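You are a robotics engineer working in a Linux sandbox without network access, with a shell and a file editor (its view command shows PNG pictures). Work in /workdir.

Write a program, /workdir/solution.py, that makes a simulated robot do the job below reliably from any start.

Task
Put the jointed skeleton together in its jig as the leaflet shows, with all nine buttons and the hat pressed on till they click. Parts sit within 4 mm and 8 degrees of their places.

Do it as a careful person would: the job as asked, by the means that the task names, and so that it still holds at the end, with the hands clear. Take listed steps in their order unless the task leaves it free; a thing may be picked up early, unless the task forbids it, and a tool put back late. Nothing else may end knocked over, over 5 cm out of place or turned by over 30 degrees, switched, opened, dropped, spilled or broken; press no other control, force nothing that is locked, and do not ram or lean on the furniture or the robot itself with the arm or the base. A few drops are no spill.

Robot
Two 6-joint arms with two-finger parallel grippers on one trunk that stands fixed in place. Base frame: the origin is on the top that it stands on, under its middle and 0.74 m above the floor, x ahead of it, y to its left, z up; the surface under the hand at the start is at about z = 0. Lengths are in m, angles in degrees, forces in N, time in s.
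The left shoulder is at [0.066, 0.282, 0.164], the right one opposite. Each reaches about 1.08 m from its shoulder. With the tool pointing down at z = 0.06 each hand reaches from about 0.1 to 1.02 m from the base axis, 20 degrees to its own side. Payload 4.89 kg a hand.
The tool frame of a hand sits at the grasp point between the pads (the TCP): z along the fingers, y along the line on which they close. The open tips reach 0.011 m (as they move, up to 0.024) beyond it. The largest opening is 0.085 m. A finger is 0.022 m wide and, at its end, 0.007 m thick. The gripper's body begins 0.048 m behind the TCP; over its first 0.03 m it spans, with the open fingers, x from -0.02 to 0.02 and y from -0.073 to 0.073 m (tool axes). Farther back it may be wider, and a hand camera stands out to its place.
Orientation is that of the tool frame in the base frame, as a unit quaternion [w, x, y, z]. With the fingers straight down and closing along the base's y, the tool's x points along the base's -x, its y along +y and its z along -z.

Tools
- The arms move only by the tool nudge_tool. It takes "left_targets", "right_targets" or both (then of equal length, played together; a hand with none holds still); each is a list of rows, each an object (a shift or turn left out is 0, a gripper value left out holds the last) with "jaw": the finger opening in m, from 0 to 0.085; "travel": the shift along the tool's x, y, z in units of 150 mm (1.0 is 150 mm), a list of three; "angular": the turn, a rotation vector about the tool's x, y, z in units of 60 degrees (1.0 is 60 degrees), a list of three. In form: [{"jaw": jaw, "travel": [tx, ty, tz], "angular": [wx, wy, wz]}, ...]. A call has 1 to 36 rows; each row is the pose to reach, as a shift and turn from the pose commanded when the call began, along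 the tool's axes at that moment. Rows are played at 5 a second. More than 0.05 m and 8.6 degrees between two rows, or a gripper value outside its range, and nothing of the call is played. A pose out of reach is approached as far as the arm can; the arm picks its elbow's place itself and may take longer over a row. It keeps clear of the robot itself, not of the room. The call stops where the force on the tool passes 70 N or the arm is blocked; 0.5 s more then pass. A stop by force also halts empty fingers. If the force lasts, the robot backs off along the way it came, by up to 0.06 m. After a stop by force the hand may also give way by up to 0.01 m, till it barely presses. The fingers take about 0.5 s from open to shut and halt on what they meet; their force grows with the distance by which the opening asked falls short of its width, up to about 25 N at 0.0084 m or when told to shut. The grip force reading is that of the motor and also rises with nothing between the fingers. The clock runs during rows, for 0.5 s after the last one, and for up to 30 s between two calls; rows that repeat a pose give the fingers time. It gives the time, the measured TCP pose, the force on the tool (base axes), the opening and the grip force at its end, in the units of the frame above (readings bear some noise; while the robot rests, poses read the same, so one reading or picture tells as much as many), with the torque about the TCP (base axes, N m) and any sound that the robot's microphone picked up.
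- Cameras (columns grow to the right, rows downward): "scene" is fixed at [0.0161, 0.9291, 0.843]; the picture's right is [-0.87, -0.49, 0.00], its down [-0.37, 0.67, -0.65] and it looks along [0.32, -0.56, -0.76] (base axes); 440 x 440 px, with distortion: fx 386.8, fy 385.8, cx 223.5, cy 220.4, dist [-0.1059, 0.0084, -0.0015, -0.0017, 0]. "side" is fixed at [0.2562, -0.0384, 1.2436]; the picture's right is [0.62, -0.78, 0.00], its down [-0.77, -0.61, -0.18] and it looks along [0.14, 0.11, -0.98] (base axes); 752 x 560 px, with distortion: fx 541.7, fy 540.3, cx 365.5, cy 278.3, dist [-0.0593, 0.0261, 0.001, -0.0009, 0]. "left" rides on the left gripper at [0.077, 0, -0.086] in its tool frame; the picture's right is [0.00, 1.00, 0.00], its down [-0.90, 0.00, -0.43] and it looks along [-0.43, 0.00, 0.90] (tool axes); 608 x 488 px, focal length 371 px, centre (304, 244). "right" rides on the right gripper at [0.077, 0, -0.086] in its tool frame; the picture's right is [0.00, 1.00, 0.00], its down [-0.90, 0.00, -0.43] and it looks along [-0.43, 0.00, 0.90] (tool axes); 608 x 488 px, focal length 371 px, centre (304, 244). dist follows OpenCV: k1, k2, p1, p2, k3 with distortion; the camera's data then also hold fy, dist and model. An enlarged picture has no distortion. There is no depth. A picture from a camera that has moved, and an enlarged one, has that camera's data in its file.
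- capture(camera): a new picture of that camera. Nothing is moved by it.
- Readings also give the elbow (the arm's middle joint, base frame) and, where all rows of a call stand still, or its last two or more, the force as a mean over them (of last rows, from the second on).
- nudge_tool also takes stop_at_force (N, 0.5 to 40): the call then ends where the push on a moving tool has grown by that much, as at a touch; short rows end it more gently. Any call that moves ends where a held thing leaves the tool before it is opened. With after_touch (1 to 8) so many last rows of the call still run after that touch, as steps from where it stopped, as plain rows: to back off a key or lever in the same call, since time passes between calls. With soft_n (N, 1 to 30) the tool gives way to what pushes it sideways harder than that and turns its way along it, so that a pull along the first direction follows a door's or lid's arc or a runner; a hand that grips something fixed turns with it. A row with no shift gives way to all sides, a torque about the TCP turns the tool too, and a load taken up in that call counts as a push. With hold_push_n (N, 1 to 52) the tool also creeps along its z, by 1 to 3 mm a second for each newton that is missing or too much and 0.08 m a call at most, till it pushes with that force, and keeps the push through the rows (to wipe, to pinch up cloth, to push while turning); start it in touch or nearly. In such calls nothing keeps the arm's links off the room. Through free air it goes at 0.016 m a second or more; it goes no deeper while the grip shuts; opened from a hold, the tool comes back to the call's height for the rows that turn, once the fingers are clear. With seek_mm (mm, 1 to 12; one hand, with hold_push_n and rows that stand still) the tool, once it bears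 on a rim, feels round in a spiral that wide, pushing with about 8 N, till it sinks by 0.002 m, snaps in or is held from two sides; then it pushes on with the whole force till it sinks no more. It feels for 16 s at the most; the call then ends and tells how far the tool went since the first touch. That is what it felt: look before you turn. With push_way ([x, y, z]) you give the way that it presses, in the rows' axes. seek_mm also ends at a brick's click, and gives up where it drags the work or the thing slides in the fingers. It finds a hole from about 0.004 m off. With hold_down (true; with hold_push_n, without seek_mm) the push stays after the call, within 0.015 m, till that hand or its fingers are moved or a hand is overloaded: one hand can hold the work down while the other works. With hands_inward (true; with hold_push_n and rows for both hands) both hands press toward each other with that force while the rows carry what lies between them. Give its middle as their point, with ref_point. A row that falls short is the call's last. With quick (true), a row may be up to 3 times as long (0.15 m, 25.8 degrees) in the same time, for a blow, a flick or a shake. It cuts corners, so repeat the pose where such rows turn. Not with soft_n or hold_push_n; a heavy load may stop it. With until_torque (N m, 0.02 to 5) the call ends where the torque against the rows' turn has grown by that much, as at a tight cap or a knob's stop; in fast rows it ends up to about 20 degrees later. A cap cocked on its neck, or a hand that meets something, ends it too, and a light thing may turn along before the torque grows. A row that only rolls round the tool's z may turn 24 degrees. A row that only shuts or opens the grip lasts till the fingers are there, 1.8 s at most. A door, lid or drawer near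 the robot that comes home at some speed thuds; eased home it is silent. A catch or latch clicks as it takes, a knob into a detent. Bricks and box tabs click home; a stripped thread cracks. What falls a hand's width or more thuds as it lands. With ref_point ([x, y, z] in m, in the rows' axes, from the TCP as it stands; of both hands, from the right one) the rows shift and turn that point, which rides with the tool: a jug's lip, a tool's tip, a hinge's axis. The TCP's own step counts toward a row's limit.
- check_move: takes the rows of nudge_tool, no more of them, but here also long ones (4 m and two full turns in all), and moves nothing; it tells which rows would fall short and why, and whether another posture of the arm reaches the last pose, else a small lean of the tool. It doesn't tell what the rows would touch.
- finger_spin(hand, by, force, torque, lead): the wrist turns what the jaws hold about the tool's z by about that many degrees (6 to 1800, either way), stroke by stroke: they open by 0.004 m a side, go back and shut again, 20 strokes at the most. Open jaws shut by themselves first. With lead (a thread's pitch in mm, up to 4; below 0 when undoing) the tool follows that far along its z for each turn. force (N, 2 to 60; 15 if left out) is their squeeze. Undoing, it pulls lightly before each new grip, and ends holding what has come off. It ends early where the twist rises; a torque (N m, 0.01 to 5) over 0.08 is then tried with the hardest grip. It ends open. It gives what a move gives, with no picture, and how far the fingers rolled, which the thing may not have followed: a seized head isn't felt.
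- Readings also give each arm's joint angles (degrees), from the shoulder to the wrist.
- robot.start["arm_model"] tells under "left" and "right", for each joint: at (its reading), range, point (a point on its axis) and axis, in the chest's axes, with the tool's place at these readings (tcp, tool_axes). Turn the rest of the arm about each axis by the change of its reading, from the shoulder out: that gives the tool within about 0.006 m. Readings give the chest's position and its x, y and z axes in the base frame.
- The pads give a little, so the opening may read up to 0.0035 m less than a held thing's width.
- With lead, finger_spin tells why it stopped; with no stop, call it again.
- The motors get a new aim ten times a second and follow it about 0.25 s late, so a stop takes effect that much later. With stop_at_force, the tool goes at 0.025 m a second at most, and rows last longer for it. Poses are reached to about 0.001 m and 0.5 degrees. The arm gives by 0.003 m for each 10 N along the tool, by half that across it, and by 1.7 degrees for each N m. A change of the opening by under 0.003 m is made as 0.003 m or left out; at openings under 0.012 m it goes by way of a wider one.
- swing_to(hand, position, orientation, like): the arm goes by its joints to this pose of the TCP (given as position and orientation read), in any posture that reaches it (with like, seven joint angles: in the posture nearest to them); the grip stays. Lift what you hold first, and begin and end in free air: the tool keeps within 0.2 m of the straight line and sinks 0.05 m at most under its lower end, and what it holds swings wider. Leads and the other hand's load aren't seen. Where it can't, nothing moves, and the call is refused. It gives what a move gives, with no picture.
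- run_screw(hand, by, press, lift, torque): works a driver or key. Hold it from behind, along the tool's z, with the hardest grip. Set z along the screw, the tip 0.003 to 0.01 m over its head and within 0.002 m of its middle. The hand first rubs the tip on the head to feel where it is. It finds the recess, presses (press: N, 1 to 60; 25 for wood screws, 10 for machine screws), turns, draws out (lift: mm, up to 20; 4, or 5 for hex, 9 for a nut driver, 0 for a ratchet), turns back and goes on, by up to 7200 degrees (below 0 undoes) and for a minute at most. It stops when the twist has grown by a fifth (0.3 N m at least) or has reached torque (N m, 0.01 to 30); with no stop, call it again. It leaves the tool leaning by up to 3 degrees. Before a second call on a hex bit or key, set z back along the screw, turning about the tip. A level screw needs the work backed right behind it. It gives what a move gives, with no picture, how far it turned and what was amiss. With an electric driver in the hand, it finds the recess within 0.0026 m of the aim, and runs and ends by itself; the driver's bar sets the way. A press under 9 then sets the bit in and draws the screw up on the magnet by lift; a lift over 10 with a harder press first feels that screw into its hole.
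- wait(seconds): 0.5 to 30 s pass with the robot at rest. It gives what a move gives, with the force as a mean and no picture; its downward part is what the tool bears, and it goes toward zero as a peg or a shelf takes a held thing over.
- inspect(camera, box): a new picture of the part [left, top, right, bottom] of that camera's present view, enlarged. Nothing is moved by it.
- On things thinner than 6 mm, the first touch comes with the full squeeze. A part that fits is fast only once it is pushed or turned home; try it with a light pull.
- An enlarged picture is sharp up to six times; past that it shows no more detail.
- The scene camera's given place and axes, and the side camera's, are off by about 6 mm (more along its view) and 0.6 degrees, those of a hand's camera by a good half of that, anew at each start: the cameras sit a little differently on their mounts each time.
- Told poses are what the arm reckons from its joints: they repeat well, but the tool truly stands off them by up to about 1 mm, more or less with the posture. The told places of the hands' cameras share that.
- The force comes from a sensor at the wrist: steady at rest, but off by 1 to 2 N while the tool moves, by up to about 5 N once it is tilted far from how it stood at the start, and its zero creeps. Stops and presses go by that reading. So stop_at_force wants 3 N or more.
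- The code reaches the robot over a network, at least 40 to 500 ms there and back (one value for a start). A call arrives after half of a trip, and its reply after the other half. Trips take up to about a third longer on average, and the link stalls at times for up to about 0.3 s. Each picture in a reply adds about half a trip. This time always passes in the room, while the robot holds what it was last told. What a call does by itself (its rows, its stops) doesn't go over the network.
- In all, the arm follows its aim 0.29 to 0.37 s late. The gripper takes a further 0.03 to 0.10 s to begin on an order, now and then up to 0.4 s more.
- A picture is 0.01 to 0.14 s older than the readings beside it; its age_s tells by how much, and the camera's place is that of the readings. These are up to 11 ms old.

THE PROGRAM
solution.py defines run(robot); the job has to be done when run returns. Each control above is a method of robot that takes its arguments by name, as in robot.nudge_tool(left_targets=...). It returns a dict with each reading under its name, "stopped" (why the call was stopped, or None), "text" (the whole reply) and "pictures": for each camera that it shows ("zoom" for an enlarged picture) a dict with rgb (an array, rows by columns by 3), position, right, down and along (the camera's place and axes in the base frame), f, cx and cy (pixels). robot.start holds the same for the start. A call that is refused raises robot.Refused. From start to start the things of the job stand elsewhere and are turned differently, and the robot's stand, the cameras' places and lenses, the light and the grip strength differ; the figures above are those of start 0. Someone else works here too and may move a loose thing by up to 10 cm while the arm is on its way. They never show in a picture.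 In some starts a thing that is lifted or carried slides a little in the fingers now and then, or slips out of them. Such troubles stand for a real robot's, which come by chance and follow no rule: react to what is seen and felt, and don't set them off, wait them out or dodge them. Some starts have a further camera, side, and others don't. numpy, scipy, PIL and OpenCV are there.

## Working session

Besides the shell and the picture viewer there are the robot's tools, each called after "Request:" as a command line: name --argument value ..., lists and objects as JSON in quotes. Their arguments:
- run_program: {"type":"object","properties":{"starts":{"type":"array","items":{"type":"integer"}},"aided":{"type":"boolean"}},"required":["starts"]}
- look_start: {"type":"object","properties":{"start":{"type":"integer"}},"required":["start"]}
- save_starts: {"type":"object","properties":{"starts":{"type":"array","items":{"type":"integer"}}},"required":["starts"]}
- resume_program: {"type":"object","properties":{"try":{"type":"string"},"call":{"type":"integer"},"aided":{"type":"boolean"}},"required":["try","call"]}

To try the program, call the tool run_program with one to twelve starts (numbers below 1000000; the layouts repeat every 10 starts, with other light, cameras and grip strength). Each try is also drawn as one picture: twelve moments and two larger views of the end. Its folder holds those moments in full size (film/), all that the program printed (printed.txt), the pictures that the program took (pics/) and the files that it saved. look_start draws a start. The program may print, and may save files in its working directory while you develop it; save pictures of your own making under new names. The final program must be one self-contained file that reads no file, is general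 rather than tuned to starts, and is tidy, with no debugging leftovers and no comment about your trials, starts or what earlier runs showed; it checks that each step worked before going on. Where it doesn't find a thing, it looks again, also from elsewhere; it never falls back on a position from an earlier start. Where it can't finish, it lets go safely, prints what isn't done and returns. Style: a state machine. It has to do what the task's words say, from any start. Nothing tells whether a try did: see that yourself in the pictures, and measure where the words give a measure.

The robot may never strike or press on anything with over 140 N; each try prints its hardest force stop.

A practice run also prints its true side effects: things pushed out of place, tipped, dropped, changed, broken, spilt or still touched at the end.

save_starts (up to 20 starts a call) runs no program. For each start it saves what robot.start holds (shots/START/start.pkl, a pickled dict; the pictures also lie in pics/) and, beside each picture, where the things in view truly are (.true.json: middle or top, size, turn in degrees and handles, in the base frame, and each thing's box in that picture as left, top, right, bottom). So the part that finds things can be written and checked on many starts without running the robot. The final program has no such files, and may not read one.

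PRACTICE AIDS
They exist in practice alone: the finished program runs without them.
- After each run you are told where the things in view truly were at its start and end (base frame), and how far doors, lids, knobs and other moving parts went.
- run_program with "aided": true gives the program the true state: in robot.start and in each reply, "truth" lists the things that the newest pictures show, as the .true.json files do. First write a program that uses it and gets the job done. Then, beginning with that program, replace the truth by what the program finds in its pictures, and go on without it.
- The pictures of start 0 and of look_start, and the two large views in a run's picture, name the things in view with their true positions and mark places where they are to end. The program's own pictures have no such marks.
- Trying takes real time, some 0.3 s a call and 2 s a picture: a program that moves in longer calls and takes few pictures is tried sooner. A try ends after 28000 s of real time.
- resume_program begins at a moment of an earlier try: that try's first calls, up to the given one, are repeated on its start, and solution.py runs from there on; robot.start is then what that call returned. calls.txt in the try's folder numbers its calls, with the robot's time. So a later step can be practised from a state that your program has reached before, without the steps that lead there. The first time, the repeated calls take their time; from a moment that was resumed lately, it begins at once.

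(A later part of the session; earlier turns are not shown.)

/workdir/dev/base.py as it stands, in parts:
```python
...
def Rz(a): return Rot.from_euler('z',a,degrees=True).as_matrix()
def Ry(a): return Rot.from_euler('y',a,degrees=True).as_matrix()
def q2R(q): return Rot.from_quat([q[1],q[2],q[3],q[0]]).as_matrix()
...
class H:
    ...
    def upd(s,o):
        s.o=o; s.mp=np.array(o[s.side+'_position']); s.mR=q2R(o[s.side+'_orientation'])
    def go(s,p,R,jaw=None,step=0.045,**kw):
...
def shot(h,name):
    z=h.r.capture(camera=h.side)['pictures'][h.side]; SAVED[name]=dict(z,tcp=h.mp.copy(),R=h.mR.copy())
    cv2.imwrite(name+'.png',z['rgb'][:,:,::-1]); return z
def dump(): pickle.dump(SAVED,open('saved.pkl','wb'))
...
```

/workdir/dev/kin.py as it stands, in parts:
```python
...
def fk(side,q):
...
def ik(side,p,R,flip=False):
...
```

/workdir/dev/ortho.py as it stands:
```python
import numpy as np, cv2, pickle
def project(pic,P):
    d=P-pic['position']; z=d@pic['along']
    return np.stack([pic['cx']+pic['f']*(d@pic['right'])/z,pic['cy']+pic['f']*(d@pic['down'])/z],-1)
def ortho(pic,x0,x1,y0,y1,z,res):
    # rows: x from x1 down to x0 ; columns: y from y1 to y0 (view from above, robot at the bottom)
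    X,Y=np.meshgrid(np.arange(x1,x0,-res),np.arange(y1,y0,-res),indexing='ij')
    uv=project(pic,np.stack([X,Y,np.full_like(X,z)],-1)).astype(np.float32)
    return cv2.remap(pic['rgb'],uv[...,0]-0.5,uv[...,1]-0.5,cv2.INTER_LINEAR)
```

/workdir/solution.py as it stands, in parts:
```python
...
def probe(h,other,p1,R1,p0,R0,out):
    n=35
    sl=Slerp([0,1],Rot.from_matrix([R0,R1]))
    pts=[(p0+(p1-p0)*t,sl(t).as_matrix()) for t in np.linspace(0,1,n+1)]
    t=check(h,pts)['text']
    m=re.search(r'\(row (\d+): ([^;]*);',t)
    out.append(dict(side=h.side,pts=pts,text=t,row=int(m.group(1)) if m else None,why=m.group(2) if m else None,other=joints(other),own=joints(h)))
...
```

```bash
cd /workdir && cat > dev/fitcoll.py <<'EOF'
exec(open('/workdir/dev/base.py').read()); exec(open('/workdir/dev/kin.py').read())
import collections
P=pickle.load(open('/workdir/runs/008_start0/probe.pkl','rb'))
print(collections.Counter([p['why'] for p in P]))
def segd(a0,a1,b0,b1):
    t=np.linspace(0,1,40)[:,None]; A=a0+(a1-a0)*t; d=b1-b0
    s=np.clip((A-b0)@d/max(d@d,1e-12),0,1)[:,None]
    return np.linalg.norm(A-b0-s*d,axis=1).min()
def caps(side,q):
    (b,s,e1,e2,w1,w2,w3,p),R=fk(side,q); n=(b-s)/0.138; u=(e1-s)/0.425; f=(w1-e2)/0.392; a=(w3-w2)/0.1; x,y,z=R.T
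    return dict(base=(b-[0,0,0.1],b+[0,0,0.02],0.06),foot=(b-[0,0,0.164],b-[0,0,0.1],0.075),shoulder=(s-0.02*n,s+0.1*n,0.06),upper=(s,s+0.4*u,0.05),elbow=(e2-0.02*n,e2-0.14*n,0.055),fore=(e2+0.01*f,e2+0.39*f,0.038),
      w1=(w1+0.02*n,w1-0.12*n,0.04),w2=(w2-0.02*a,w2+0.1*a,0.04),w3=(w3-0.02*z,w3+0.1*z,0.04),body=(p-0.14*z,p-0.1*z,0.0375),
      cam=(p+0.082*x-0.099*z,p+0.082*x-0.099*z,0.02),box=(p-0.042*x-0.1*z,p-0.042*x-0.11*z,0.018),
      kn=(p-0.085*z+0.058*y,p-0.085*z-0.058*y,0.016),kn2=(p-0.04*z+0.055*y,p-0.04*z-0.055*y,0.018),f1=(p-0.03*z+0.048*y,p+0.048*y,0.011),f2=(p-0.03*z-0.048*y,p-0.048*y,0.011))
rows=[]
for i,p in enumerate(P):
    if not p['row'] or p['row']==1 or 'meet' not in p['why']: continue
    res=[]
    for r in (p['row']-2,p['row']-1):
        pos,R=p['pts'][r]; q=ik('left',pos,R)
        if q is None: break
        C=caps('left',q); O=caps('right',p['other'])
        pr=[]
        for a in ('w1','w2','w3','body','cam','box','kn','kn2','f1','f2','fore'):
            for b in ('base','foot','shoulder','upper','fore'):
                if a in('w1','w2','fore') and b=='fore' or (a=='fore' and b=='upper'): continue
                pr.append((segd(*C[a][:2],*C[b][:2])-C[a][2]-C[b][2],a,b))
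            for b in O: pr.append((segd(*C[a][:2],*O[b][:2])-C[a][2]-O[b][2],a,'O'+b))
            pr.append((segd(*C[a][:2],np.zeros(3),np.array([0,0,0.15]))-C[a][2]-0.05,a,'post'))
        res.append(sorted(pr)[:2])
    if len(res)==2: rows.append((res[1][0][1:],round((res[0][0][0]+res[1][0][0])*500),p['why'][-9:],i,(res[1][1][1:],round(res[1][1][0]*1000))))
by=collections.defaultdict(list)
for r in rows: by[(r[2],)+r[0]].append(r[1])
for k in sorted(by): print(k,sorted(by[k]))
EOF
python3 dev/fitcoll.py
```

```text
Counter({"the arm would meet the robot's body": 183, 'the arm would meet the other arm': 86, 'joint 3 at its end (1 is at the shoulder)': 12, None: 7, 'joint 6 at its end (1 is at the shoulder)': 2})
("ot's body", 'box', 'Ofoot') [17]
("ot's body", 'cam', 'Obase') [14, 16]
("ot's body", 'cam', 'Oshoulder') [18]
("ot's body", 'cam', 'base') [24]
("ot's body", 'cam', 'post') [-43, -40, -38, -37, -19, -14, -9]
("ot's body", 'cam', 'shoulder') [10, 11, 15, 16, 16, 17, 17, 17, 18, 18, 18, 19, 19, 19, 19, 19, 21, 21, 24, 25, 28]
("ot's body", 'f1', 'Ofoot') [18]
("ot's body", 'f1', 'base') [22]
("ot's body", 'f1', 'foot') [-1, 12, 13, 13, 16, 17, 18, 19, 22, 23, 24, 27, 30, 30]
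("ot's body", 'f1', 'post') [39, 44]
("ot's body", 'f1', 'shoulder') [3, 16, 23, 28]
("ot's body", 'f2', 'Ofoot') [18, 27]
("ot's body", 'f2', 'base') [21]
("ot's body", 'f2', 'foot') [-4, 9, 17, 18, 19, 19, 20, 22, 23, 24, 24, 25, 26, 26, 27, 28, 28, 30, 30]
("ot's body", 'f2', 'post') [40, 51, 56]
("ot's body", 'f2', 'shoulder') [8, 12, 14, 19, 21, 23, 26, 28]
("ot's body", 'kn', 'Oshoulder') [17, 19]
("ot's body", 'kn', 'post') [-15, -14, -13, -13]
("ot's body", 'kn', 'shoulder') [20, 21, 23, 24, 26, 30, 32, 34]
("ot's body", 'kn2', 'Ofoot') [15, 22, 24, 25, 27, 28, 28, 29, 29, 29, 30, 30, 33]
("ot's body", 'kn2', 'foot') [29, 29]
("ot's body", 'kn2', 'post') [-39, -32, -26, -9, -9, -7, -6, -5]
("ot's body", 'kn2', 'shoulder') [15, 15, 16, 18, 19, 19, 20, 20, 21, 22, 23, 24, 25, 25, 25, 26, 27, 28, 29, 30, 31, 31]
("ot's body", 'w2', 'upper') [28, 29, 29, 29, 29, 29, 29, 30, 30, 30, 30, 30, 31, 31, 31, 31, 31, 32, 32, 32, 32, 32, 33, 33, 33, 34, 34]
('other arm', 'box', 'Obase') [4, 9, 11, 15, 16, 19, 21]
('other arm', 'box', 'Oshoulder') [2, 7, 8, 8, 11, 19, 22, 27]
('other arm', 'cam', 'Obase') [-4, -1, 8, 10, 10, 10, 11, 11, 12, 12]
('other arm', 'cam', 'Oshoulder') [0, 1, 3, 7, 8, 10, 11, 14, 16, 18, 20, 20, 24, 32, 35]
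('other arm', 'cam', 'Oupper') [23, 32, 32]
('other arm', 'f2', 'Ofoot') [19, 20]
('other arm', 'kn', 'Obase') [18, 20]
('other arm', 'kn', 'Oshoulder') [4, 6, 7, 9, 9, 10, 10, 11, 12, 12, 13, 13, 14, 14, 14, 17, 20, 21, 23]
('other arm', 'kn2', 'Obase') [22, 25]
('other arm', 'kn2', 'Ofoot') [17]
('other arm', 'kn2', 'Oshoulder') [9, 10, 13, 14, 18, 24]
('other arm', 'w2', 'Oupper') [10, 10, 22, 23, 24]
('other arm', 'w3', 'Oshoulder') [3]
```

```bash
cd /workdir && cat > dev/meas.py <<'EOF'
import sys; sys.path.insert(0,'/workdir/dev')
from ortho import *
S=pickle.load(open('/workdir/runs/003_start0/saved.pkl','rb'))
def view(name,c,yaw,z,w,h,res=0.0001,pic=None):
    # part frame: u to the right, v up
    U,V=np.meshgrid(np.arange(-w,w,res),np.arange(h,-h,-res))
    ca,sa=np.cos(np.radians(yaw)),np.sin(np.radians(yaw))
    P=np.stack([c[0]+ca*U-sa*V,c[1]+sa*U+ca*V,np.full_like(U,z)],-1)
    uv=project(pic or S[name],P).astype(np.float32)
    return cv2.remap((pic or S[name])['rgb'],uv[...,0]-0.5,uv[...,1]-0.5,cv2.INTER_CUBIC)
def contour(im,thr=None):
    g=im[...,0].astype(np.uint8); g=cv2.GaussianBlur(g,(0,0),1.5)
    t,m=cv2.threshold(g,0,255,cv2.THRESH_OTSU)
    if thr: m=(g>thr).astype(np.uint8)
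    cs,_=cv2.findContours(m,cv2.RETR_EXTERNAL,cv2.CHAIN_APPROX_NONE)
    return max(cs,key=cv2.contourArea)[:,0].astype(float)
if __name__=='__main__':
  for name,c,yaw,w,h in (('rib',(0.269,0.396),-6,0.065,0.085),('shinL',(0.584,0.629),-100,0.03,0.055),('shinR',(0.445,-0.187),-165,0.03,0.055),('thighL',(0.605,0.53),122,0.02,0.06),('upL',(0.34,0.672),147,0.02,0.055),('foreR',(0.328,-0.19),125,0.03,0.055),('skull',(0.105,-0.23),-104,0.035,0.055)):
    im=view(name,c,yaw,0.008,w,h); C=contour(im); P=np.stack([C[:,0]*0.1-w*1000,h*1000-C[:,1]*0.1],1)
    print(name,P.min(0).round(1),P.max(0).round(1),np.ptp(P,axis=0).round(2))
    cv2.imwrite(f'/tmp/m_{name}.png',im[:,:,::-1])
EOF
python3 dev/meas.py; python3 -c "
import cv2,numpy as np
ims=[cv2.imread(f'/tmp/m_{n}.png') for n in ('rib','shinL','shinR','foreR','skull')]
H=max(i.shape[0] for i in ims)
o=np.hstack([np.pad(i,((0,H-i.shape[0]),(0,0),(0,0))) for i in ims])
cv2.imwrite('/tmp/a.png',cv2.resize(o,None,fx=0.5,fy=0.5,interpolation=cv2.INTER_AREA))"
```

```text
rib [-51.2 -79.2] [62.5 73.5] [113.7 152.7]
shinL [-18.4 -39.8] [23.5 49.6] [41.9 89.4]
shinR [-16. -42.] [26.4 46.5] [42.4 88.5]
thighL [-17.  -53.8] [ 5.2 50. ] [ 22.2 103.8]
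upL [-17.1 -43.3] [ 5.4 44.5] [22.5 87.8]
foreR [-16.2 -40.8] [17.9 52.2] [34.1 93. ]
skull [-21.4 -47.2] [32.6 40.7] [54.  87.9]
```

View /tmp/a.png

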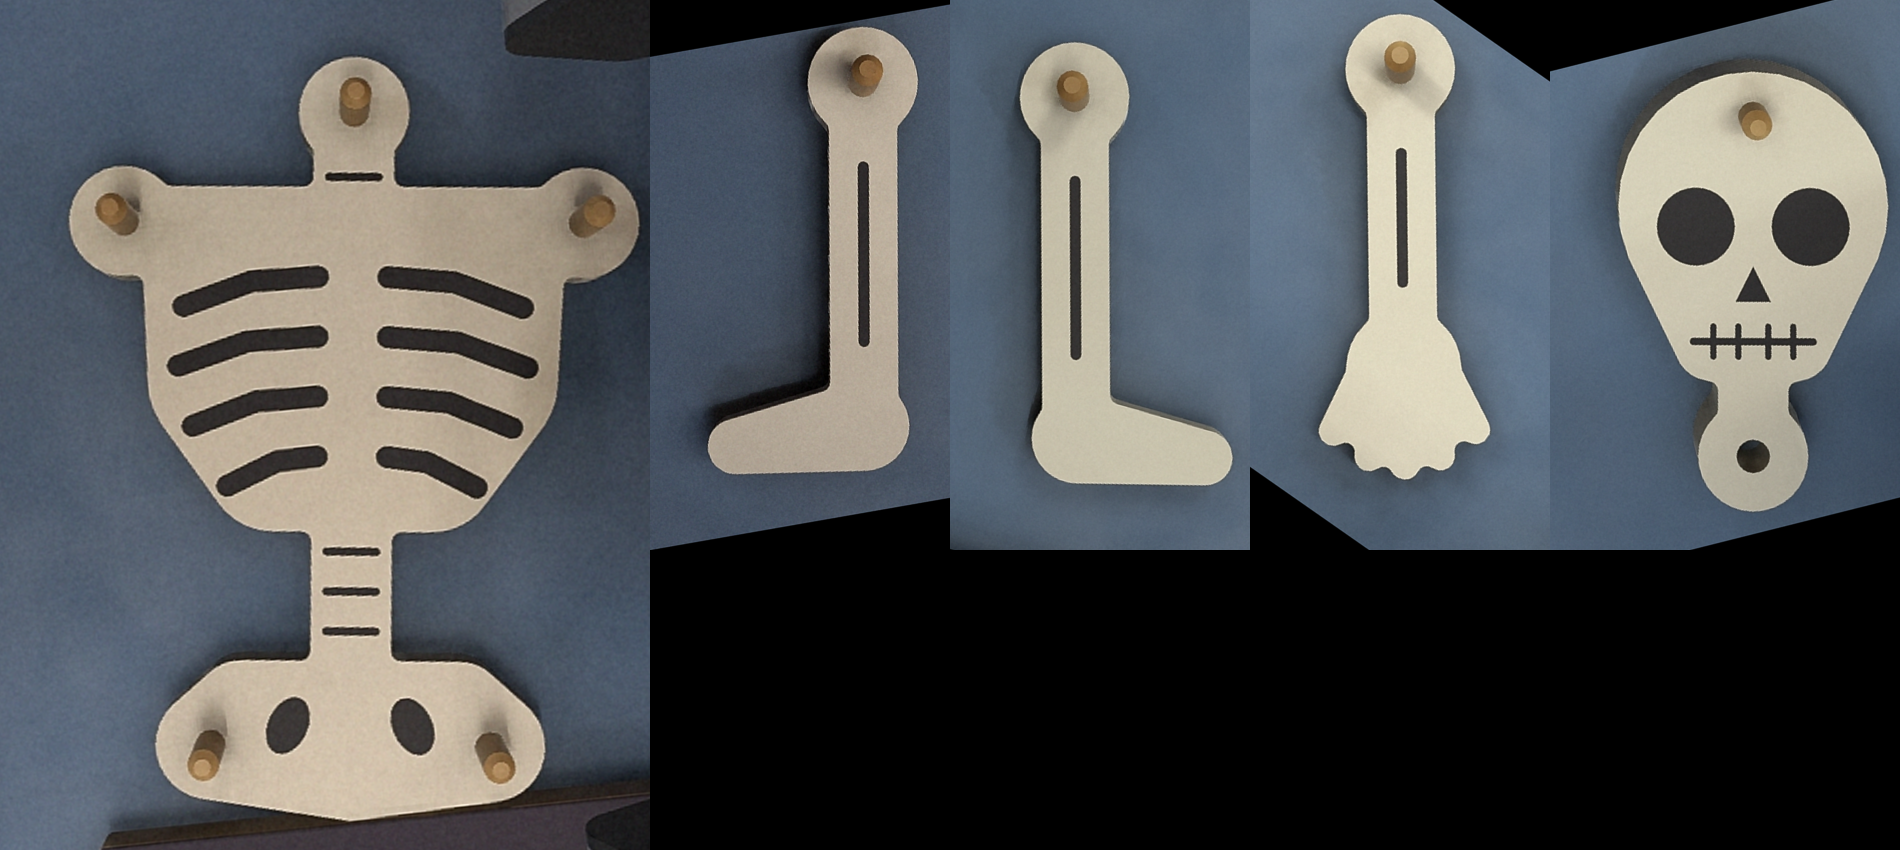

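```bash
cd /workdir && cat > dev/fitshape.py <<'EOF'
from meas import *
from scipy.optimize import least_squares
A=np.radians(np.arange(0,360,0.25)); N=np.stack([np.cos(A),np.sin(A)],1)
def sdf(P,hulls):
    return np.min([ (P@N.T-(np.array(h)[:,:2]@N.T+np.array(h)[:,2:]).max(0)).max(1) for h in hulls],0)
def sym(*c): return [k for x,y,r in c for k in ([(x,y,r),(-x,y,r)] if x else [(x,y,r)])]
M={}
M['rib']=(lambda a:[[(0,0,a[0])],[(a[1],a[2],a[0])],[(-a[1],a[2],a[0])],[(0,-8,a[3]),(0,-120,a[3])],sym((a[4],a[5],6),(a[6],a[7],a[8]),(a[9],a[10],a[11])),sym((a[12],a[13],a[14]),(a[15],a[16],a[17]),(0,a[18],a[19]))],
  [11,46,-22,8,37,-20.6,35,-57,6,16,-72,12,28,-127,11,22,-115,6,-132,10],(5.7,62.4,0))
shin=lambda a:[[(0,0,a[0])],[(0,0,a[1]),(0,a[2],a[1])],[(a[7],a[2],a[3]),(a[4],a[5],a[6])]]
M['shinR']=(shin,[11,7,-68,9,26,-72,6,0.1],(-5,35.5,0))
M['shinL']=(lambda a:[[(-x,y,r) for x,y,r in h] for h in shin(a)],[11,7,-68,9,26,-72,6,0.1],(12.5,38.6,0))
M['thighL']=(lambda a:[[(0,a[0]/2,a[1])],[(0,-a[0]/2,a[1])],[(0,a[0]/2,a[2]),(0,-a[0]/2,a[2])]],[82,11,7],(-6,-2,0))
M['upL']=(M['thighL'][0],[66,11,7],(-6,0.6,0))
M['foreR']=(lambda a:[[(0,0,a[0])],[(0,0,a[1]),(0,-55,a[1])],[(0,a[2],a[3])]]+[[(s*a[4],a[5],a[6]),(s*a[7],a[8],a[6])] for s in (1,-1)]+[[(s*a[9],a[10],a[11]),(s*a[7]/2,a[8],5)] for s in (1,-1)]+[[(0,a[12],a[13]),(0,-60,5)]],
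   [11,7,-59,11,14,-72,3,8,-60,7,-77,3,-79,3],(0,41.2,0.5))
M['skull']=(lambda a:[[(0,0,a[0])],[(0,0,a[1]),(0,20,a[1])],sym((0,a[2],a[3]),(a[4],a[5],a[6]))],[11,7,50,27,8,22,7],(5.6,-36.2,0))
POSE=dict(rib=((0.269,0.396),-6,0.07,0.085),shinL=((0.584,0.629),-100,0.03,0.055),shinR=((0.445,-0.187),-165,0.03,0.055),thighL=((0.605,0.53),122,0.02,0.06),upL=((0.34,0.672),147,0.02,0.055),foreR=((0.328,-0.19),125,0.03,0.055),skull=((0.105,-0.23),-104,0.035,0.055),hat=((0.167,-0.318),0,0.04,0.04))
if __name__=='__main__':
  for name,(f,a0,p0) in M.items():
    c,yaw,w,h=POSE[name]
    im=view(name,c,yaw,0.008,w,h); C=contour(im)[::4]; P=np.stack([C[:,0]*0.1-w*1000,h*1000-C[:,1]*0.1],1)
    def res(x):
        t=np.radians(x[2]); Q=(P-x[:2])@np.array([[np.cos(t),-np.sin(t)],[np.sin(t),np.cos(t)]])
        return np.r_[sdf(Q,f(x[3:]))+0.05,0.02*(x[3:]-a0)]
    r=least_squares(res,np.r_[p0,a0],loss='soft_l1',f_scale=0.1,diff_step=None,x_scale=1)
    e=res(r.x); print(name,r.x[:3].round(2),r.x[3:].round(2).tolist(),'rms',e.std().round(3),'max',abs(e).max().round(2))
EOF
cd dev; python3 fitshape.py; python3 -c "
from meas import *
im=view('hat',(0.167,-0.318),0,0.008,0.04,0.04); cv2.imwrite('/tmp/a.png',im[:,:,::-1])"
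```

```text
rib [ 5.8  62.62 -0.36] [11.0, 45.88, -22.03, 8.1, 36.99, -20.96, 34.49, -57.35, 6.1, 15.99, -70.93, 13.04, 27.88, -126.7, 11.1, 22.82, -115.82, 6.06, -131.89, 9.86] rms 0.097 max 0.56
shinR [-5.1  35.59  0.28] [10.93, 6.78, -68.26, 8.96, 25.7, -72.25, 5.5, 0.05] rms 0.044 max 0.36
shinL [12.54 38.61  0.26] [11.02, 6.85, -68.75, 9.0, 25.84, -72.77, 5.51, -0.0] rms 0.043 max 0.42
thighL [-5.92 -1.88  0.17] [81.74, 11.02, 6.84] rms 0.045 max 0.23
upL [-5.87  0.58 -0.47] [65.81, 11.01, 6.84] rms 0.044 max 0.21
foreR [ 0.   41.28  0.68] [10.94, 6.81, -59.5, 11.43, 14.0, -72.17, 3.08, 8.1, -60.19, 6.88, -77.11, 3.26, -78.54, 3.49] rms 0.102 max 0.97
skull [ 5.600e+00 -3.621e+01  1.000e-02] [10.99, 7.08, 49.93, 26.96, 7.74, 23.13, 8.29] rms 0.062 max 0.47
```

View /tmp/a.png

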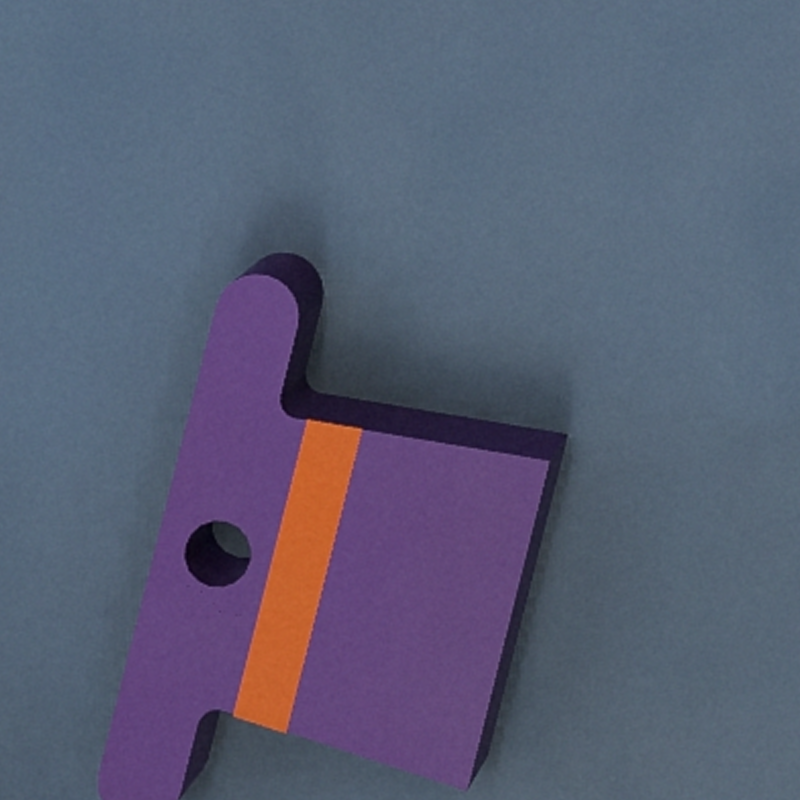

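```bash
cd /workdir/dev && cat > fit2.py <<'EOF'
from fitshape import *
im=view('hat',(0.155,-0.338),-104,0.008,0.04,0.04)
f=im.astype(float); g=(f[...,0]-f[...,1]); g=cv2.GaussianBlur(g,(0,0),1.5)
m=((g>8)&(cv2.GaussianBlur(f[...,0],(0,0),1.5)>70)).astype(np.uint8)
cs,hi=cv2.findContours(m,cv2.RETR_CCOMP,cv2.CHAIN_APPROX_NONE); cs=sorted(cs,key=cv2.contourArea)[::-1]
T=lambda C:np.stack([C[:,0,0]*0.1-40,40-C[:,0,1]*0.1],1)
P=T(cs[0])[::3]; Hh=T(cs[1]); hc=Hh.mean(0); print('hole',hc,np.linalg.norm(Hh-hc,axis=1).mean())
fh=lambda a:[sym((a[0],a[1],a[2])),sym((a[3],4,0),(a[4],a[5],0))]
a0=[24,0,4,15,17,30]
def loc(P,x):
    t=np.radians(x[2]); return (P-x[:2])@np.array([[np.cos(t),-np.sin(t)],[np.sin(t),np.cos(t)]])
res=lambda x:sdf(loc(P,np.r_[hc,x[0]]),fh(x[1:]))+0.05
r=least_squares(res,np.r_[0,a0],loss='soft_l1',f_scale=0.1); print(r.x.round(2),res(r.x).std())
O=loc(T(max(cv2.findContours((g>70).astype(np.uint8),cv2.RETR_EXTERNAL,cv2.CHAIN_APPROX_NONE)[0],key=cv2.contourArea)),np.r_[hc,r.x[0]]); print('band',O.min(0),O.max(0))
# jig
SH=dict(rib=M['rib'][0]([11,46,-22,8,37,-21,34.6,-57.4,6,16,-71,13,28,-127,11,23,-116,6,-132,10]),shinR=shin([11,6.8,-69,9,26,-73,5.5,0]),fore=M['foreR'][0]([11,6.8,-60,11.5,14.1,-72.6,3.1,8.1,-60.5,6.9,-77.6,3.3,-79,3.5]))
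SH['shinL']=[[(-x,y,r) for x,y,r in h] for h in SH['shinR']]
im=view('jig',(0.34,0.07),0,0.008,0.14,0.2,res=0.00025); g=cv2.GaussianBlur(im[...,2],(0,0),1.5)
cv2.imwrite('/tmp/a.png',im[:,:,::-1])
m=cv2.morphologyEx((g>115).astype(np.uint8),cv2.MORPH_OPEN,np.ones((9,9)))
cs=[c for c in cv2.findContours(m,cv2.RETR_EXTERNAL,cv2.CHAIN_APPROX_NONE)[0] if cv2.contourArea(c)>8000]
Ps=[np.stack([c[:,0,0]*0.25-140,200-c[:,0,1]*0.25],1) for c in cs]
G=dict(rib=('rib',(10,120,0)),fN=('fore',(-85,54,-8)),fF=('fore',(104,54,12)),sN=('shinL',(-42,-85,5)),sF=('shinR',(62,-85,-5)))
X={}
for k,(n,p0) in G.items():
    P=min(Ps,key=lambda P:np.abs(sdf(loc(P[::10],np.array(p0)),SH[n])).mean())[::3]
    res=lambda x:sdf(loc(P,x),SH[n])-x[3]
    r=least_squares(res,np.r_[p0,0.],loss='cauchy',f_scale=0.2); X[k]=r.x
    print(k,r.x.round(2),np.median(abs(res(r.x))).round(3),'rel',loc(r.x[None,:2],X['rib']).round(2),(r.x[2]-X['rib'][2]).round(2))
EOF
python3 fit2.py
```

```text
hole [-2.98324607 -7.22408377] 3.3612849866024015
[-2.000e-02  2.401e+01 -1.980e+00  4.220e+00  1.518e+01  1.700e+01
  2.997e+01] 0.11508973240965246
band [-15.5207567    5.42586923] [15.47991317 10.92978904]
rib [ 1.1150e+01  1.2047e+02 -6.0000e-02 -3.0000e-01] 0.133 rel [[0. 0.]] 0.0
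fN [-83.96  54.12  -7.99  -0.36] 0.135 rel [[-95.04 -66.44]] -7.93
fF [10.38 89.91  6.21 29.99] 8.689 rel [[ -0.74 -30.56]] 6.27
sN [-40.94 -84.83   5.94  -0.27] 0.111 rel [[ -51.88 -205.35]] 6.0
sF [ 63.08 -85.35  -6.14  -0.3 ] 0.746 rel [[  52.14 -205.77]] -6.08
```

```bash
cd /workdir/dev && python3 -c "
exec(open('base.py').read())
np.set_printoptions(suppress=True,precision=4,linewidth=200)
for s in range(0,8):
    d=pickle.load(open(f'../shots/{s}/start.pkl','rb'))
    for h in ('left','right'):
        p=d['pictures'][h]; A=np.array(d['arm_model'][h]['tool_axes']).T; R=q2R(d[h+'_orientation'])
        print(s,h,R.T@(p['position']-d[h+'_position']),R.T@p['along'],R.T@p['right'],p['f'])
S=pickle.load(open('../runs/003_start0/saved.pkl','rb'))
for k,p in S.items(): print(k,p['R'].T@(p['position']-p['tcp']),p['R'].T@p['along'],p['R'].T@p['right'],p['f'],p['cx'],p['cy'],p['rgb'].shape,p['age_s'])
"
```

```text
0 left [ 0.0775  0.0009 -0.0857] [-0.4307 -0.0007  0.9025] [-0.0004  1.      0.0005] 371.1
0 right [ 0.077   0.     -0.0867] [-0.4309  0.0004  0.9024] [ 0.0004  1.     -0.0004] 371.1
1 left [ 0.0775  0.0003 -0.0859] [-0.4325  0.001   0.9016] [ 0.0006  1.     -0.0008] 371.1
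1 right [ 0.077   0.0002 -0.0867] [-0.4317  0.0004  0.902 ] [0.0012 1.     0.0002] 371.1
2 left [ 0.076  -0.0009 -0.0859] [-0.4304 -0.0011  0.9026] [-0.0006  1.      0.001 ] 371.1
2 right [ 0.0763 -0.0001 -0.0866] [-0.4309 -0.0013  0.9024] [-0.0004  1.      0.0012] 371.1
3 left [ 0.0772  0.0006 -0.0862] [-0.4309 -0.0002  0.9024] [-0.0017  1.     -0.0005] 371.1
3 right [ 0.0765  0.0002 -0.0856] [-0.4305 -0.0012  0.9026] [-0.0017  1.      0.0004] 371.1
4 left [ 0.076  -0.0006 -0.086 ] [-0.4302  0.001   0.9027] [-0.0009  1.     -0.0015] 371.1
4 right [ 0.0765 -0.0001 -0.0865] [-0.4309  0.001   0.9023] [-0.0011  1.     -0.0015] 371.1
5 left [ 0.0763 -0.0002 -0.0861] [-0.4284 -0.0009  0.9037] [0.0003 1.     0.0013] 371.1
5 right [ 0.0767 -0.0005 -0.0863] [-0.4303 -0.0011  0.9026] [0.0016 1.     0.0021] 371.1
6 left [ 0.0772 -0.0005 -0.0858] [-0.4306  0.002   0.9025] [ 0.0004  1.     -0.002 ] 371.1
6 right [ 0.0769 -0.0002 -0.0866] [-0.4307  0.0021  0.9025] [ 0.0002  1.     -0.0023] 371.1
7 left [ 0.0767 -0.0009 -0.0859] [-0.429  -0.0007  0.9034] [0.0002 1.     0.0009] 371.1
7 right [ 0.0769 -0.0002 -0.0868] [-0.4292 -0.0001  0.9033] [0.0002 1.     0.0002] 371.1
leaf [ 0.0774  0.0008 -0.0861] [-0.4309 -0.0008  0.9024] [0.0014 1.     0.0016] 371.1 304.0 244.0 (488, 608, 3) 0.044
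jig [ 0.0775  0.0003 -0.0857] [-0.4301  0.0001  0.9028] [0.0006 1.     0.0001] 371.1 304.0 244.0 (488, 608, 3) 0.03
jig_0.27_0.2 [ 0.0774  0.0005 -0.0856] [-0.4315  0.0031  0.9021] [-0.0006  1.     -0.0037] 720.8 303.0 243.0 (488, 608, 3) 0.034
jig_0.27_0.08 [ 0.0775  0.0008 -0.0859] [-0.4306 -0.0047  0.9025] [-0.0008  1.      0.0048] 721.4 307.9 245.0 (488, 608, 3) 0.052
jig_0.27_-0.04 [ 0.0774  0.0009 -0.0856] [-0.4302 -0.0029  0.9028] [-0.0003  1.      0.0029] 723.1 305.9 244.0 (488, 608, 3) 0.027
jig_0.37_0.2 [ 0.0778  0.0001 -0.0856] [-0.4319  0.0014  0.9019] [-0.0009  1.     -0.0021] 718.5 305.9 244.0 (488, 608, 3) 0.03
jig_0.37_0.08 [ 0.0775  0.0009 -0.0857] [-0.4318 -0.003   0.902 ] [-0.0009  1.      0.0029] 720.8 305.0 243.0 (488, 608, 3) 0.042
jig_0.37_-0.04 [ 0.0775  0.0013 -0.0859] [-0.4299 -0.0029  0.9029] [-0.0003  1.      0.0029] 720.8 305.0 245.0 (488, 608, 3) 0.043
rib [ 0.0774  0.0002 -0.0859] [-0.4312  0.0031  0.9023] [-0.0007  1.     -0.0038] 637.3 305.7 244.0 (488, 608, 3) 0.051
shinL [ 0.0777  0.0001 -0.0857] [-0.4335  0.0015  0.9011] [ 0.0006  1.     -0.0014] 1058.9 308.3 245.4 (488, 608, 3) 0.04
thighL [ 0.0776  0.0008 -0.0855] [-0.43   -0.0012  0.9028] [-0.0005  1.      0.0011] 909.7 306.5 247.7 (488, 608, 3) 0.048
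upL [ 0.0772  0.0004 -0.0857] [-0.4298 -0.0003  0.9029] [0.0001 1.     0.0003] 1064.2 304.0 249.7 (488, 608, 3) 0.029
btn [ 0.0773  0.0006 -0.086 ] [-0.4299 -0.0001  0.9029] [0.0005 1.     0.0002] 2128.4 315.5 246.9 (488, 608, 3) 0.047
btn_side0 [ 0.0776  0.0005 -0.0865] [-0.4305  0.0002  0.9026] [0.0021 1.     0.0008] 371.1 304.0 244.0 (488, 608, 3) 0.026
btn_side [ 0.0776  0.0005 -0.0865] [-0.4302  0.0001  0.9027] [0.0022 1.     0.0009] 2382.6 310.4 269.7 (488, 608, 3) 0.028
shinR [ 0.0778 -0.0003 -0.0866] [-0.4334  0.0015  0.9012] [-0.0008  1.     -0.002 ] 1064.2 304.0 244.0 (488, 608, 3) 0.029
foreR [ 0.0772  0.0005 -0.0865] [-0.4302 -0.0011  0.9027] [0.0003 1.     0.0013] 1064.2 306.9 246.9 (488, 608, 3) 0.053
fore_side0 [ 0.0768  0.0006 -0.0871] [-0.4297 -0.0006  0.903 ] [-0.0003  1.      0.0004] 371.1 304.0 244.0 (488, 608, 3) 0.03
fore_side [ 0.0768  0.0006 -0.0871] [-0.4294 -0.0006  0.9032] [-0.0003  1.      0.0004] 1692.3 329.1 474.3 (488, 608, 3) 0.035
near [ 0.0775  0.0002 -0.0867] [-0.431  -0.001   0.9023] [0.0001 1.     0.0012] 371.1 304.0 244.0 (488, 608, 3) 0.025
skull [ 0.0774  0.0003 -0.0868] [-0.4312 -0.0012  0.9023] [0.0001 1.     0.0012] 1561.0 367.1 929.7 (488, 608, 3) 0.051
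hat [ 0.0774  0.0003 -0.0868] [-0.4313 -0.0011  0.9022] [-0.      1.      0.0012] 1534.6 818.9 649.3 (488, 608, 3) 0.033
```

```bash
mkdir -p /workdir/src && cd /workdir/src && cat > 00_head.py <<'EOF'
"""Assembles the jointed skeleton in its jig, in the order of the leaflet.

Lengths are in metres (the drawings of the parts in millimetres), angles in degrees, and a pose is a
4 x 4 matrix in the base frame.
"""
from dataclasses import dataclass, field

import cv2
import numpy as np
from scipy.spatial.transform import Rotation

MM = 0.001


# ---------------------------------------------------------------- geometry

def turn(axis, angle):
    """Pose (or stack of poses) turned about the x, y or z axis."""
    angle = np.radians(angle)
    i, j = {"x": (1, 2), "y": (2, 0), "z": (0, 1)}[axis]
    pose = np.broadcast_to(np.eye(4), np.shape(angle) + (4, 4)).copy()
    pose[..., i, i] = pose[..., j, j] = np.cos(angle)
    pose[..., j, i] = np.sin(angle)
    pose[..., i, j] = -np.sin(angle)
    return pose


def shift(x, y, z):
    pose = np.eye(4)
    pose[:3, 3] = x, y, z
    return pose


def flat(x, y, z, yaw):
    """Pose of something that lies level."""
    return shift(x, y, z) @ turn("z", yaw)


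def twist(step):
    """Pose from a shift and a rotation vector in radians."""
    pose = shift(*step[:3])
    pose[:3, :3] = Rotation.from_rotvec(step[3:6]).as_matrix()
    return pose


def untwist(pose):
    return np.r_[pose[:3, 3], Rotation.from_matrix(pose[:3, :3]).as_rotvec()]


def inverse(pose):
    return np.linalg.inv(pose)


def apply(pose, points):
    return np.asarray(points) @ pose[:3, :3].T + pose[:3, 3]


def yaw_of(pose):
    return np.degrees(np.arctan2(pose[1, 0], pose[0, 0]))


def tilt_of(pose):
    return np.degrees(np.arccos(np.clip(pose[2, 2], -1, 1)))


def angle_between(a, b):
    return np.degrees(np.linalg.norm(untwist(inverse(a) @ b)[3:]))


def distance(a, b):
    """Horizontal distance of two poses."""
    return np.linalg.norm(a[:2, 3] - b[:2, 3])


def wrap(angle):
    return (angle + 180) % 360 - 180


def segment_distance(points, start, end):
    way = end - start
    part = ((points - start) * way).sum(-1) / np.maximum((way * way).sum(-1), 1e-12)
    return np.linalg.norm(points - start - np.clip(part, 0, 1)[..., None] * way, axis=-1)


DOWN = turn("y", 180)

EOF
cat > 30_model.py <<'EOF'

# ---------------------------------------------------------------- the robot's shape

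BASE = np.array([0.06, 0.42, 0.164])          # the left arm's; the right arm is its mirror image
UPPER, FORE, WRIST, ASIDE, TOOL = 0.425, 0.392, 0.1, 0.134, 0.242
TIP = 0.024                                   # the nearly shut fingertips, beyond the TCP
FINGER_WIDTH, FINGER_THICKNESS = 0.022, 0.007
HAND_BALLS = np.array(                        # x, y, z and radius in the tool's frame
    [(0, 0, z, 0.04) for z in (-0.26, -0.22, -0.18, -0.14, -0.1)]
    + [(0.082, 0, -0.099, 0.02), (-0.042, 0, -0.105, 0.018)]
    + [(0, y, z, 0.016) for y in (-0.055, 0.055) for z in (-0.085, -0.06)]
    + [(0, y, -0.035, 0.016) for y in (-0.03, 0.03)]
    + [(0, y, z, 0.011) for y in (-0.016, 0.016) for z in (-0.01, 0.014)])
FINGER_BALLS = HAND_BALLS[:, 2] > -0.02
POST = [((0, 0, 0), (0, 0, 0.02), 0.05), ((0, 0, 0), (0, 0, 0.16), 0.025),
        ((0, 0, 0.16), (-0.1, 0, 0.16), 0.04), ((-0.08, 0, 0.16), (-0.35, 0, 0.9), 0.035)]
SAFE_GAP = 0.03                               # the robot keeps about this far from itself


def mirror_of(side):
    return np.array([1.0, 1.0 if side == "left" else -1.0, 1.0, 1.0])


def posture_of(side, pose):
    """An arm's posture: heading, reach of the wrist, height of the TCP, and the wrist's three angles."""
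    mirror = mirror_of(side)
    pose = pose * mirror * mirror[:, None]
    wrist = pose[:3, 3] - TOOL * pose[:3, 2] - BASE
    radius = max(np.hypot(wrist[0], wrist[1]), ASIDE + MM)
    heading = np.degrees(np.arctan2(wrist[1], wrist[0]) + np.arcsin(ASIDE / radius))
    angles = Rotation.from_matrix((turn("z", -heading) @ pose @ DOWN)[:3, :3]).as_euler("YXZ", degrees=True)
    return np.r_[wrap(heading), np.sqrt(radius ** 2 - ASIDE ** 2), pose[2, 3], angles]


class Figure:
    """An arm in a series of postures: its tool poses, its links as capsules, and which postures exist."""

    def __init__(self, side, postures):
        heading, reach, height, pitch, roll, spin = np.atleast_2d(postures).T
        plane = turn("z", heading)
        ahead, across, up = (plane[:, :3, i] for i in range(3))
        tool = plane @ turn("y", pitch) @ turn("x", roll) @ turn("z", spin) @ DOWN
        rise = height - TOOL * tool[:, 2, 2] - BASE[2]
        out = reach - WRIST * np.cos(np.radians(pitch))
        high = rise + WRIST * np.sin(np.radians(pitch))
        cosine = (out ** 2 + high ** 2 - UPPER ** 2 - FORE ** 2) / (2 * UPPER * FORE)
        bend = np.arccos(np.clip(cosine, -1, 1))
        lean = np.arctan2(out, high) - np.arctan2(FORE * np.sin(bend), UPPER + FORE * np.cos(bend))

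        def at(along, aside, above):
            return BASE + np.reshape(along, (-1, 1)) * ahead - aside * across + np.reshape(above, (-1, 1)) * up

        elbow = UPPER * np.sin(lean), UPPER * np.cos(lean)
        centre = at(reach, ASIDE, rise)
        knuckle = at(out, ASIDE, high)
        tool[:, :3, 3] = centre + TOOL * tool[:, :3, 2]
        mirror = mirror_of(side)
        links = [(at(0, 0, -0.164), at(0, 0, -0.1), 0.075), (at(0, 0, -0.1), at(0, 0, 0.02), 0.06),
                 (at(0, 0.038, 0), at(0, 0.158, 0), 0.06), (at(0, 0.138, 0), at(elbow[0], 0.138, elbow[1]), 0.05),
                 (at(elbow[0], 0.027, elbow[1]), at(elbow[0], 0.147, elbow[1]), 0.055),
                 (at(elbow[0], 0.007, elbow[1]), at(out, 0.007, high), 0.038),
                 (at(out, -0.013, high), knuckle, 0.04), (knuckle - 0.2 * (centre - knuckle), centre, 0.04),
                 (centre, tool[:, :3, 3] - 0.07 * tool[:, :3, 2], 0.07)]
        self.starts = np.stack([link[0] for link in links], 1) * mirror[:3]
        self.ends = np.stack([link[1] for link in links], 1) * mirror[:3]
        self.radii = np.array([link[2] for link in links])
        self.tool = tool * mirror * mirror[:, None]
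        bend, lean = np.degrees(bend), np.degrees(lean)
        self.possible = ((bend > 12) & (bend < 162) & (np.abs(lean) < 93) & (np.abs(heading) < 168)
                         & (np.abs(spin) < 171) & (np.abs(roll) < 65) & (lean + bend - pitch < 268))

    def link_balls(self, link, count):
        steps = np.linspace(0, 1, count)[:, None]
        start, end = self.starts[:, link, None], self.ends[:, link, None]
        return start + steps * (end - start), np.full(count, self.radii[link])

    def tool_balls(self, balls):
        return balls[:, :3] @ self.tool[:, :3, :3].transpose(0, 2, 1) + self.tool[:, None, :3, 3], balls[:, 3]


def gap_between(balls, starts, ends, radii):
    """Least gap between balls and capsules, for each posture."""
    centres, sizes = balls
    gaps = segment_distance(centres[:, :, None], starts[:, None], ends[:, None]) - sizes[:, None] - radii
    return gaps.min((1, 2))


def join(*groups):
    return np.concatenate([group[0] for group in groups], 1), np.concatenate([group[1] for group in groups])

EOF
cd /workdir; cat > dev/t_model.py <<'EOF'
exec(open('/workdir/dev/base.py').read()); exec(open('/workdir/dev/kin.py').read())
exec(open('/workdir/src/00_head.py').read()); exec(open('/workdir/src/30_model.py').read())
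DOWN4=DOWN
for side in ('left','right'):
    DOWN=np.diag([-1.,1,-1]); pts,R=fk(side,[20,10,100,95,70,40]); DOWN=DOWN4
    T=np.eye(4); T[:3,:3]=R; T[:3,3]=pts[-1]
    c=posture_of(side,T); F=Figure(side,c); print(c.round(3),abs(F.tool[0]-T).max(),F.possible,F.ends[0,3]-pts[2],F.ends[0,5]-pts[4])
EOF
python3 dev/t_model.py
cat dev/base.py > solution.py; cat >> solution.py <<'EOF'
def polar(h,p,R,jaw=None):
    b=np.array([0.06,0.42 if h.side=='left' else -0.42]); sg=1 if h.side=='left' else -1
    from scipy.spatial.transform import Slerp
    def pc(p): d=np.array(p[:2])-b; return np.array([np.arctan2(d[1],d[0]),np.hypot(*d),p[2]])
    def yw(R): return np.degrees(np.arctan2(-R[0,1],R[1,1]))
    def j7(c,R): return (yw(R)-np.degrees(c[0])-sg*np.degrees(np.arcsin(0.134/c[1]))+180)%360-180
    c0,c1=pc(h.p),pc(p); a0,a1=j7(c0,h.R),j7(c1,R); t0=Rz(-yw(h.R))@h.R; t1=Rz(-yw(R))@R; sl=Slerp([0,1],Rot.from_matrix([t0,t1]))
    n=int(max(abs(c1[0]-c0[0])*0.6/0.04+abs(c1[1]-c0[1])/0.04,abs(c1[2]-c0[2])/0.03,(abs(a1-a0)+abs(np.degrees(c1[0]-c0[0]))+25)/7))+2
    P=[]
    for t in np.linspace(0,1,n+1)[1:]:
        c=c0+(c1-c0)*t; y=a0+(a1-a0)*t+np.degrees(c[0])+sg*np.degrees(np.arcsin(0.134/c[1]))
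        P.append((np.r_[b+c[1]*np.array([np.cos(c[0]),np.sin(c[0])]),c[2]],Rz(y)@sl(t).as_matrix()))
    P+=[P[-1]]*2
    while P:
        ch,P=P[:36],P[36:]
        rows=[dict(travel=list(h.R.T@(p-h.p)/0.15),angular=list(Rot.from_matrix(h.R.T@R).as_rotvec(degrees=True)/60)) for p,R in ch[:20]]; P=ch[20:]+P; ch=ch[:20]
        if jaw is not None: rows[0]['jaw']=jaw
        o=h.r.nudge_tool(**{h.side+'_targets':rows}); h.p,h.R=ch[-1]; h.upd(o)
        if o['stopped']: print('STOP',o['stopped']); h.p=h.mp.copy(); h.R=h.mR.copy(); return
def run(robot):
    L=H(robot,'left'); R=H(robot,'right')
    for h in (L,R): h.go([h.p[0],h.p[1],0.36],DOWN)
    for h,s in ((L,1),(R,-1)): polar(h,[0.42,0.55*s,0.4],DOWN)
    for h,s in ((L,1),(R,-1)):
        for i,(x,y,z,yaw,tilt) in enumerate(((0.42,0.55,0.4,0,10),(0.22,0.70,0.36,-70,10),(0.38,0.40,0.36,150,0),(0.2,0.17,0.36,-140,10),(0.36,0.1,0.42,0,15))):
            polar(h,[x,y*s,z],Rz(yaw*s)@Ry(tilt)@DOWN); shot(h,f'{h.side}{i}')
        polar(h,[0.42,0.55*s,0.4],DOWN)
    dump()
EOF
```

```text
[-20.      0.539   0.203  15.    -20.     40.   ] 3.3306690738754696e-16 [ True] [2.77555756e-17 0.00000000e+00 0.00000000e+00] [5.55111512e-17 5.55111512e-17 1.11022302e-16]
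[-20.      0.539   0.203  15.    -20.     40.   ] 3.3306690738754696e-16 [ True] [2.77555756e-17 0.00000000e+00 0.00000000e+00] [ 5.55111512e-17 -5.55111512e-17  1.11022302e-16]
```

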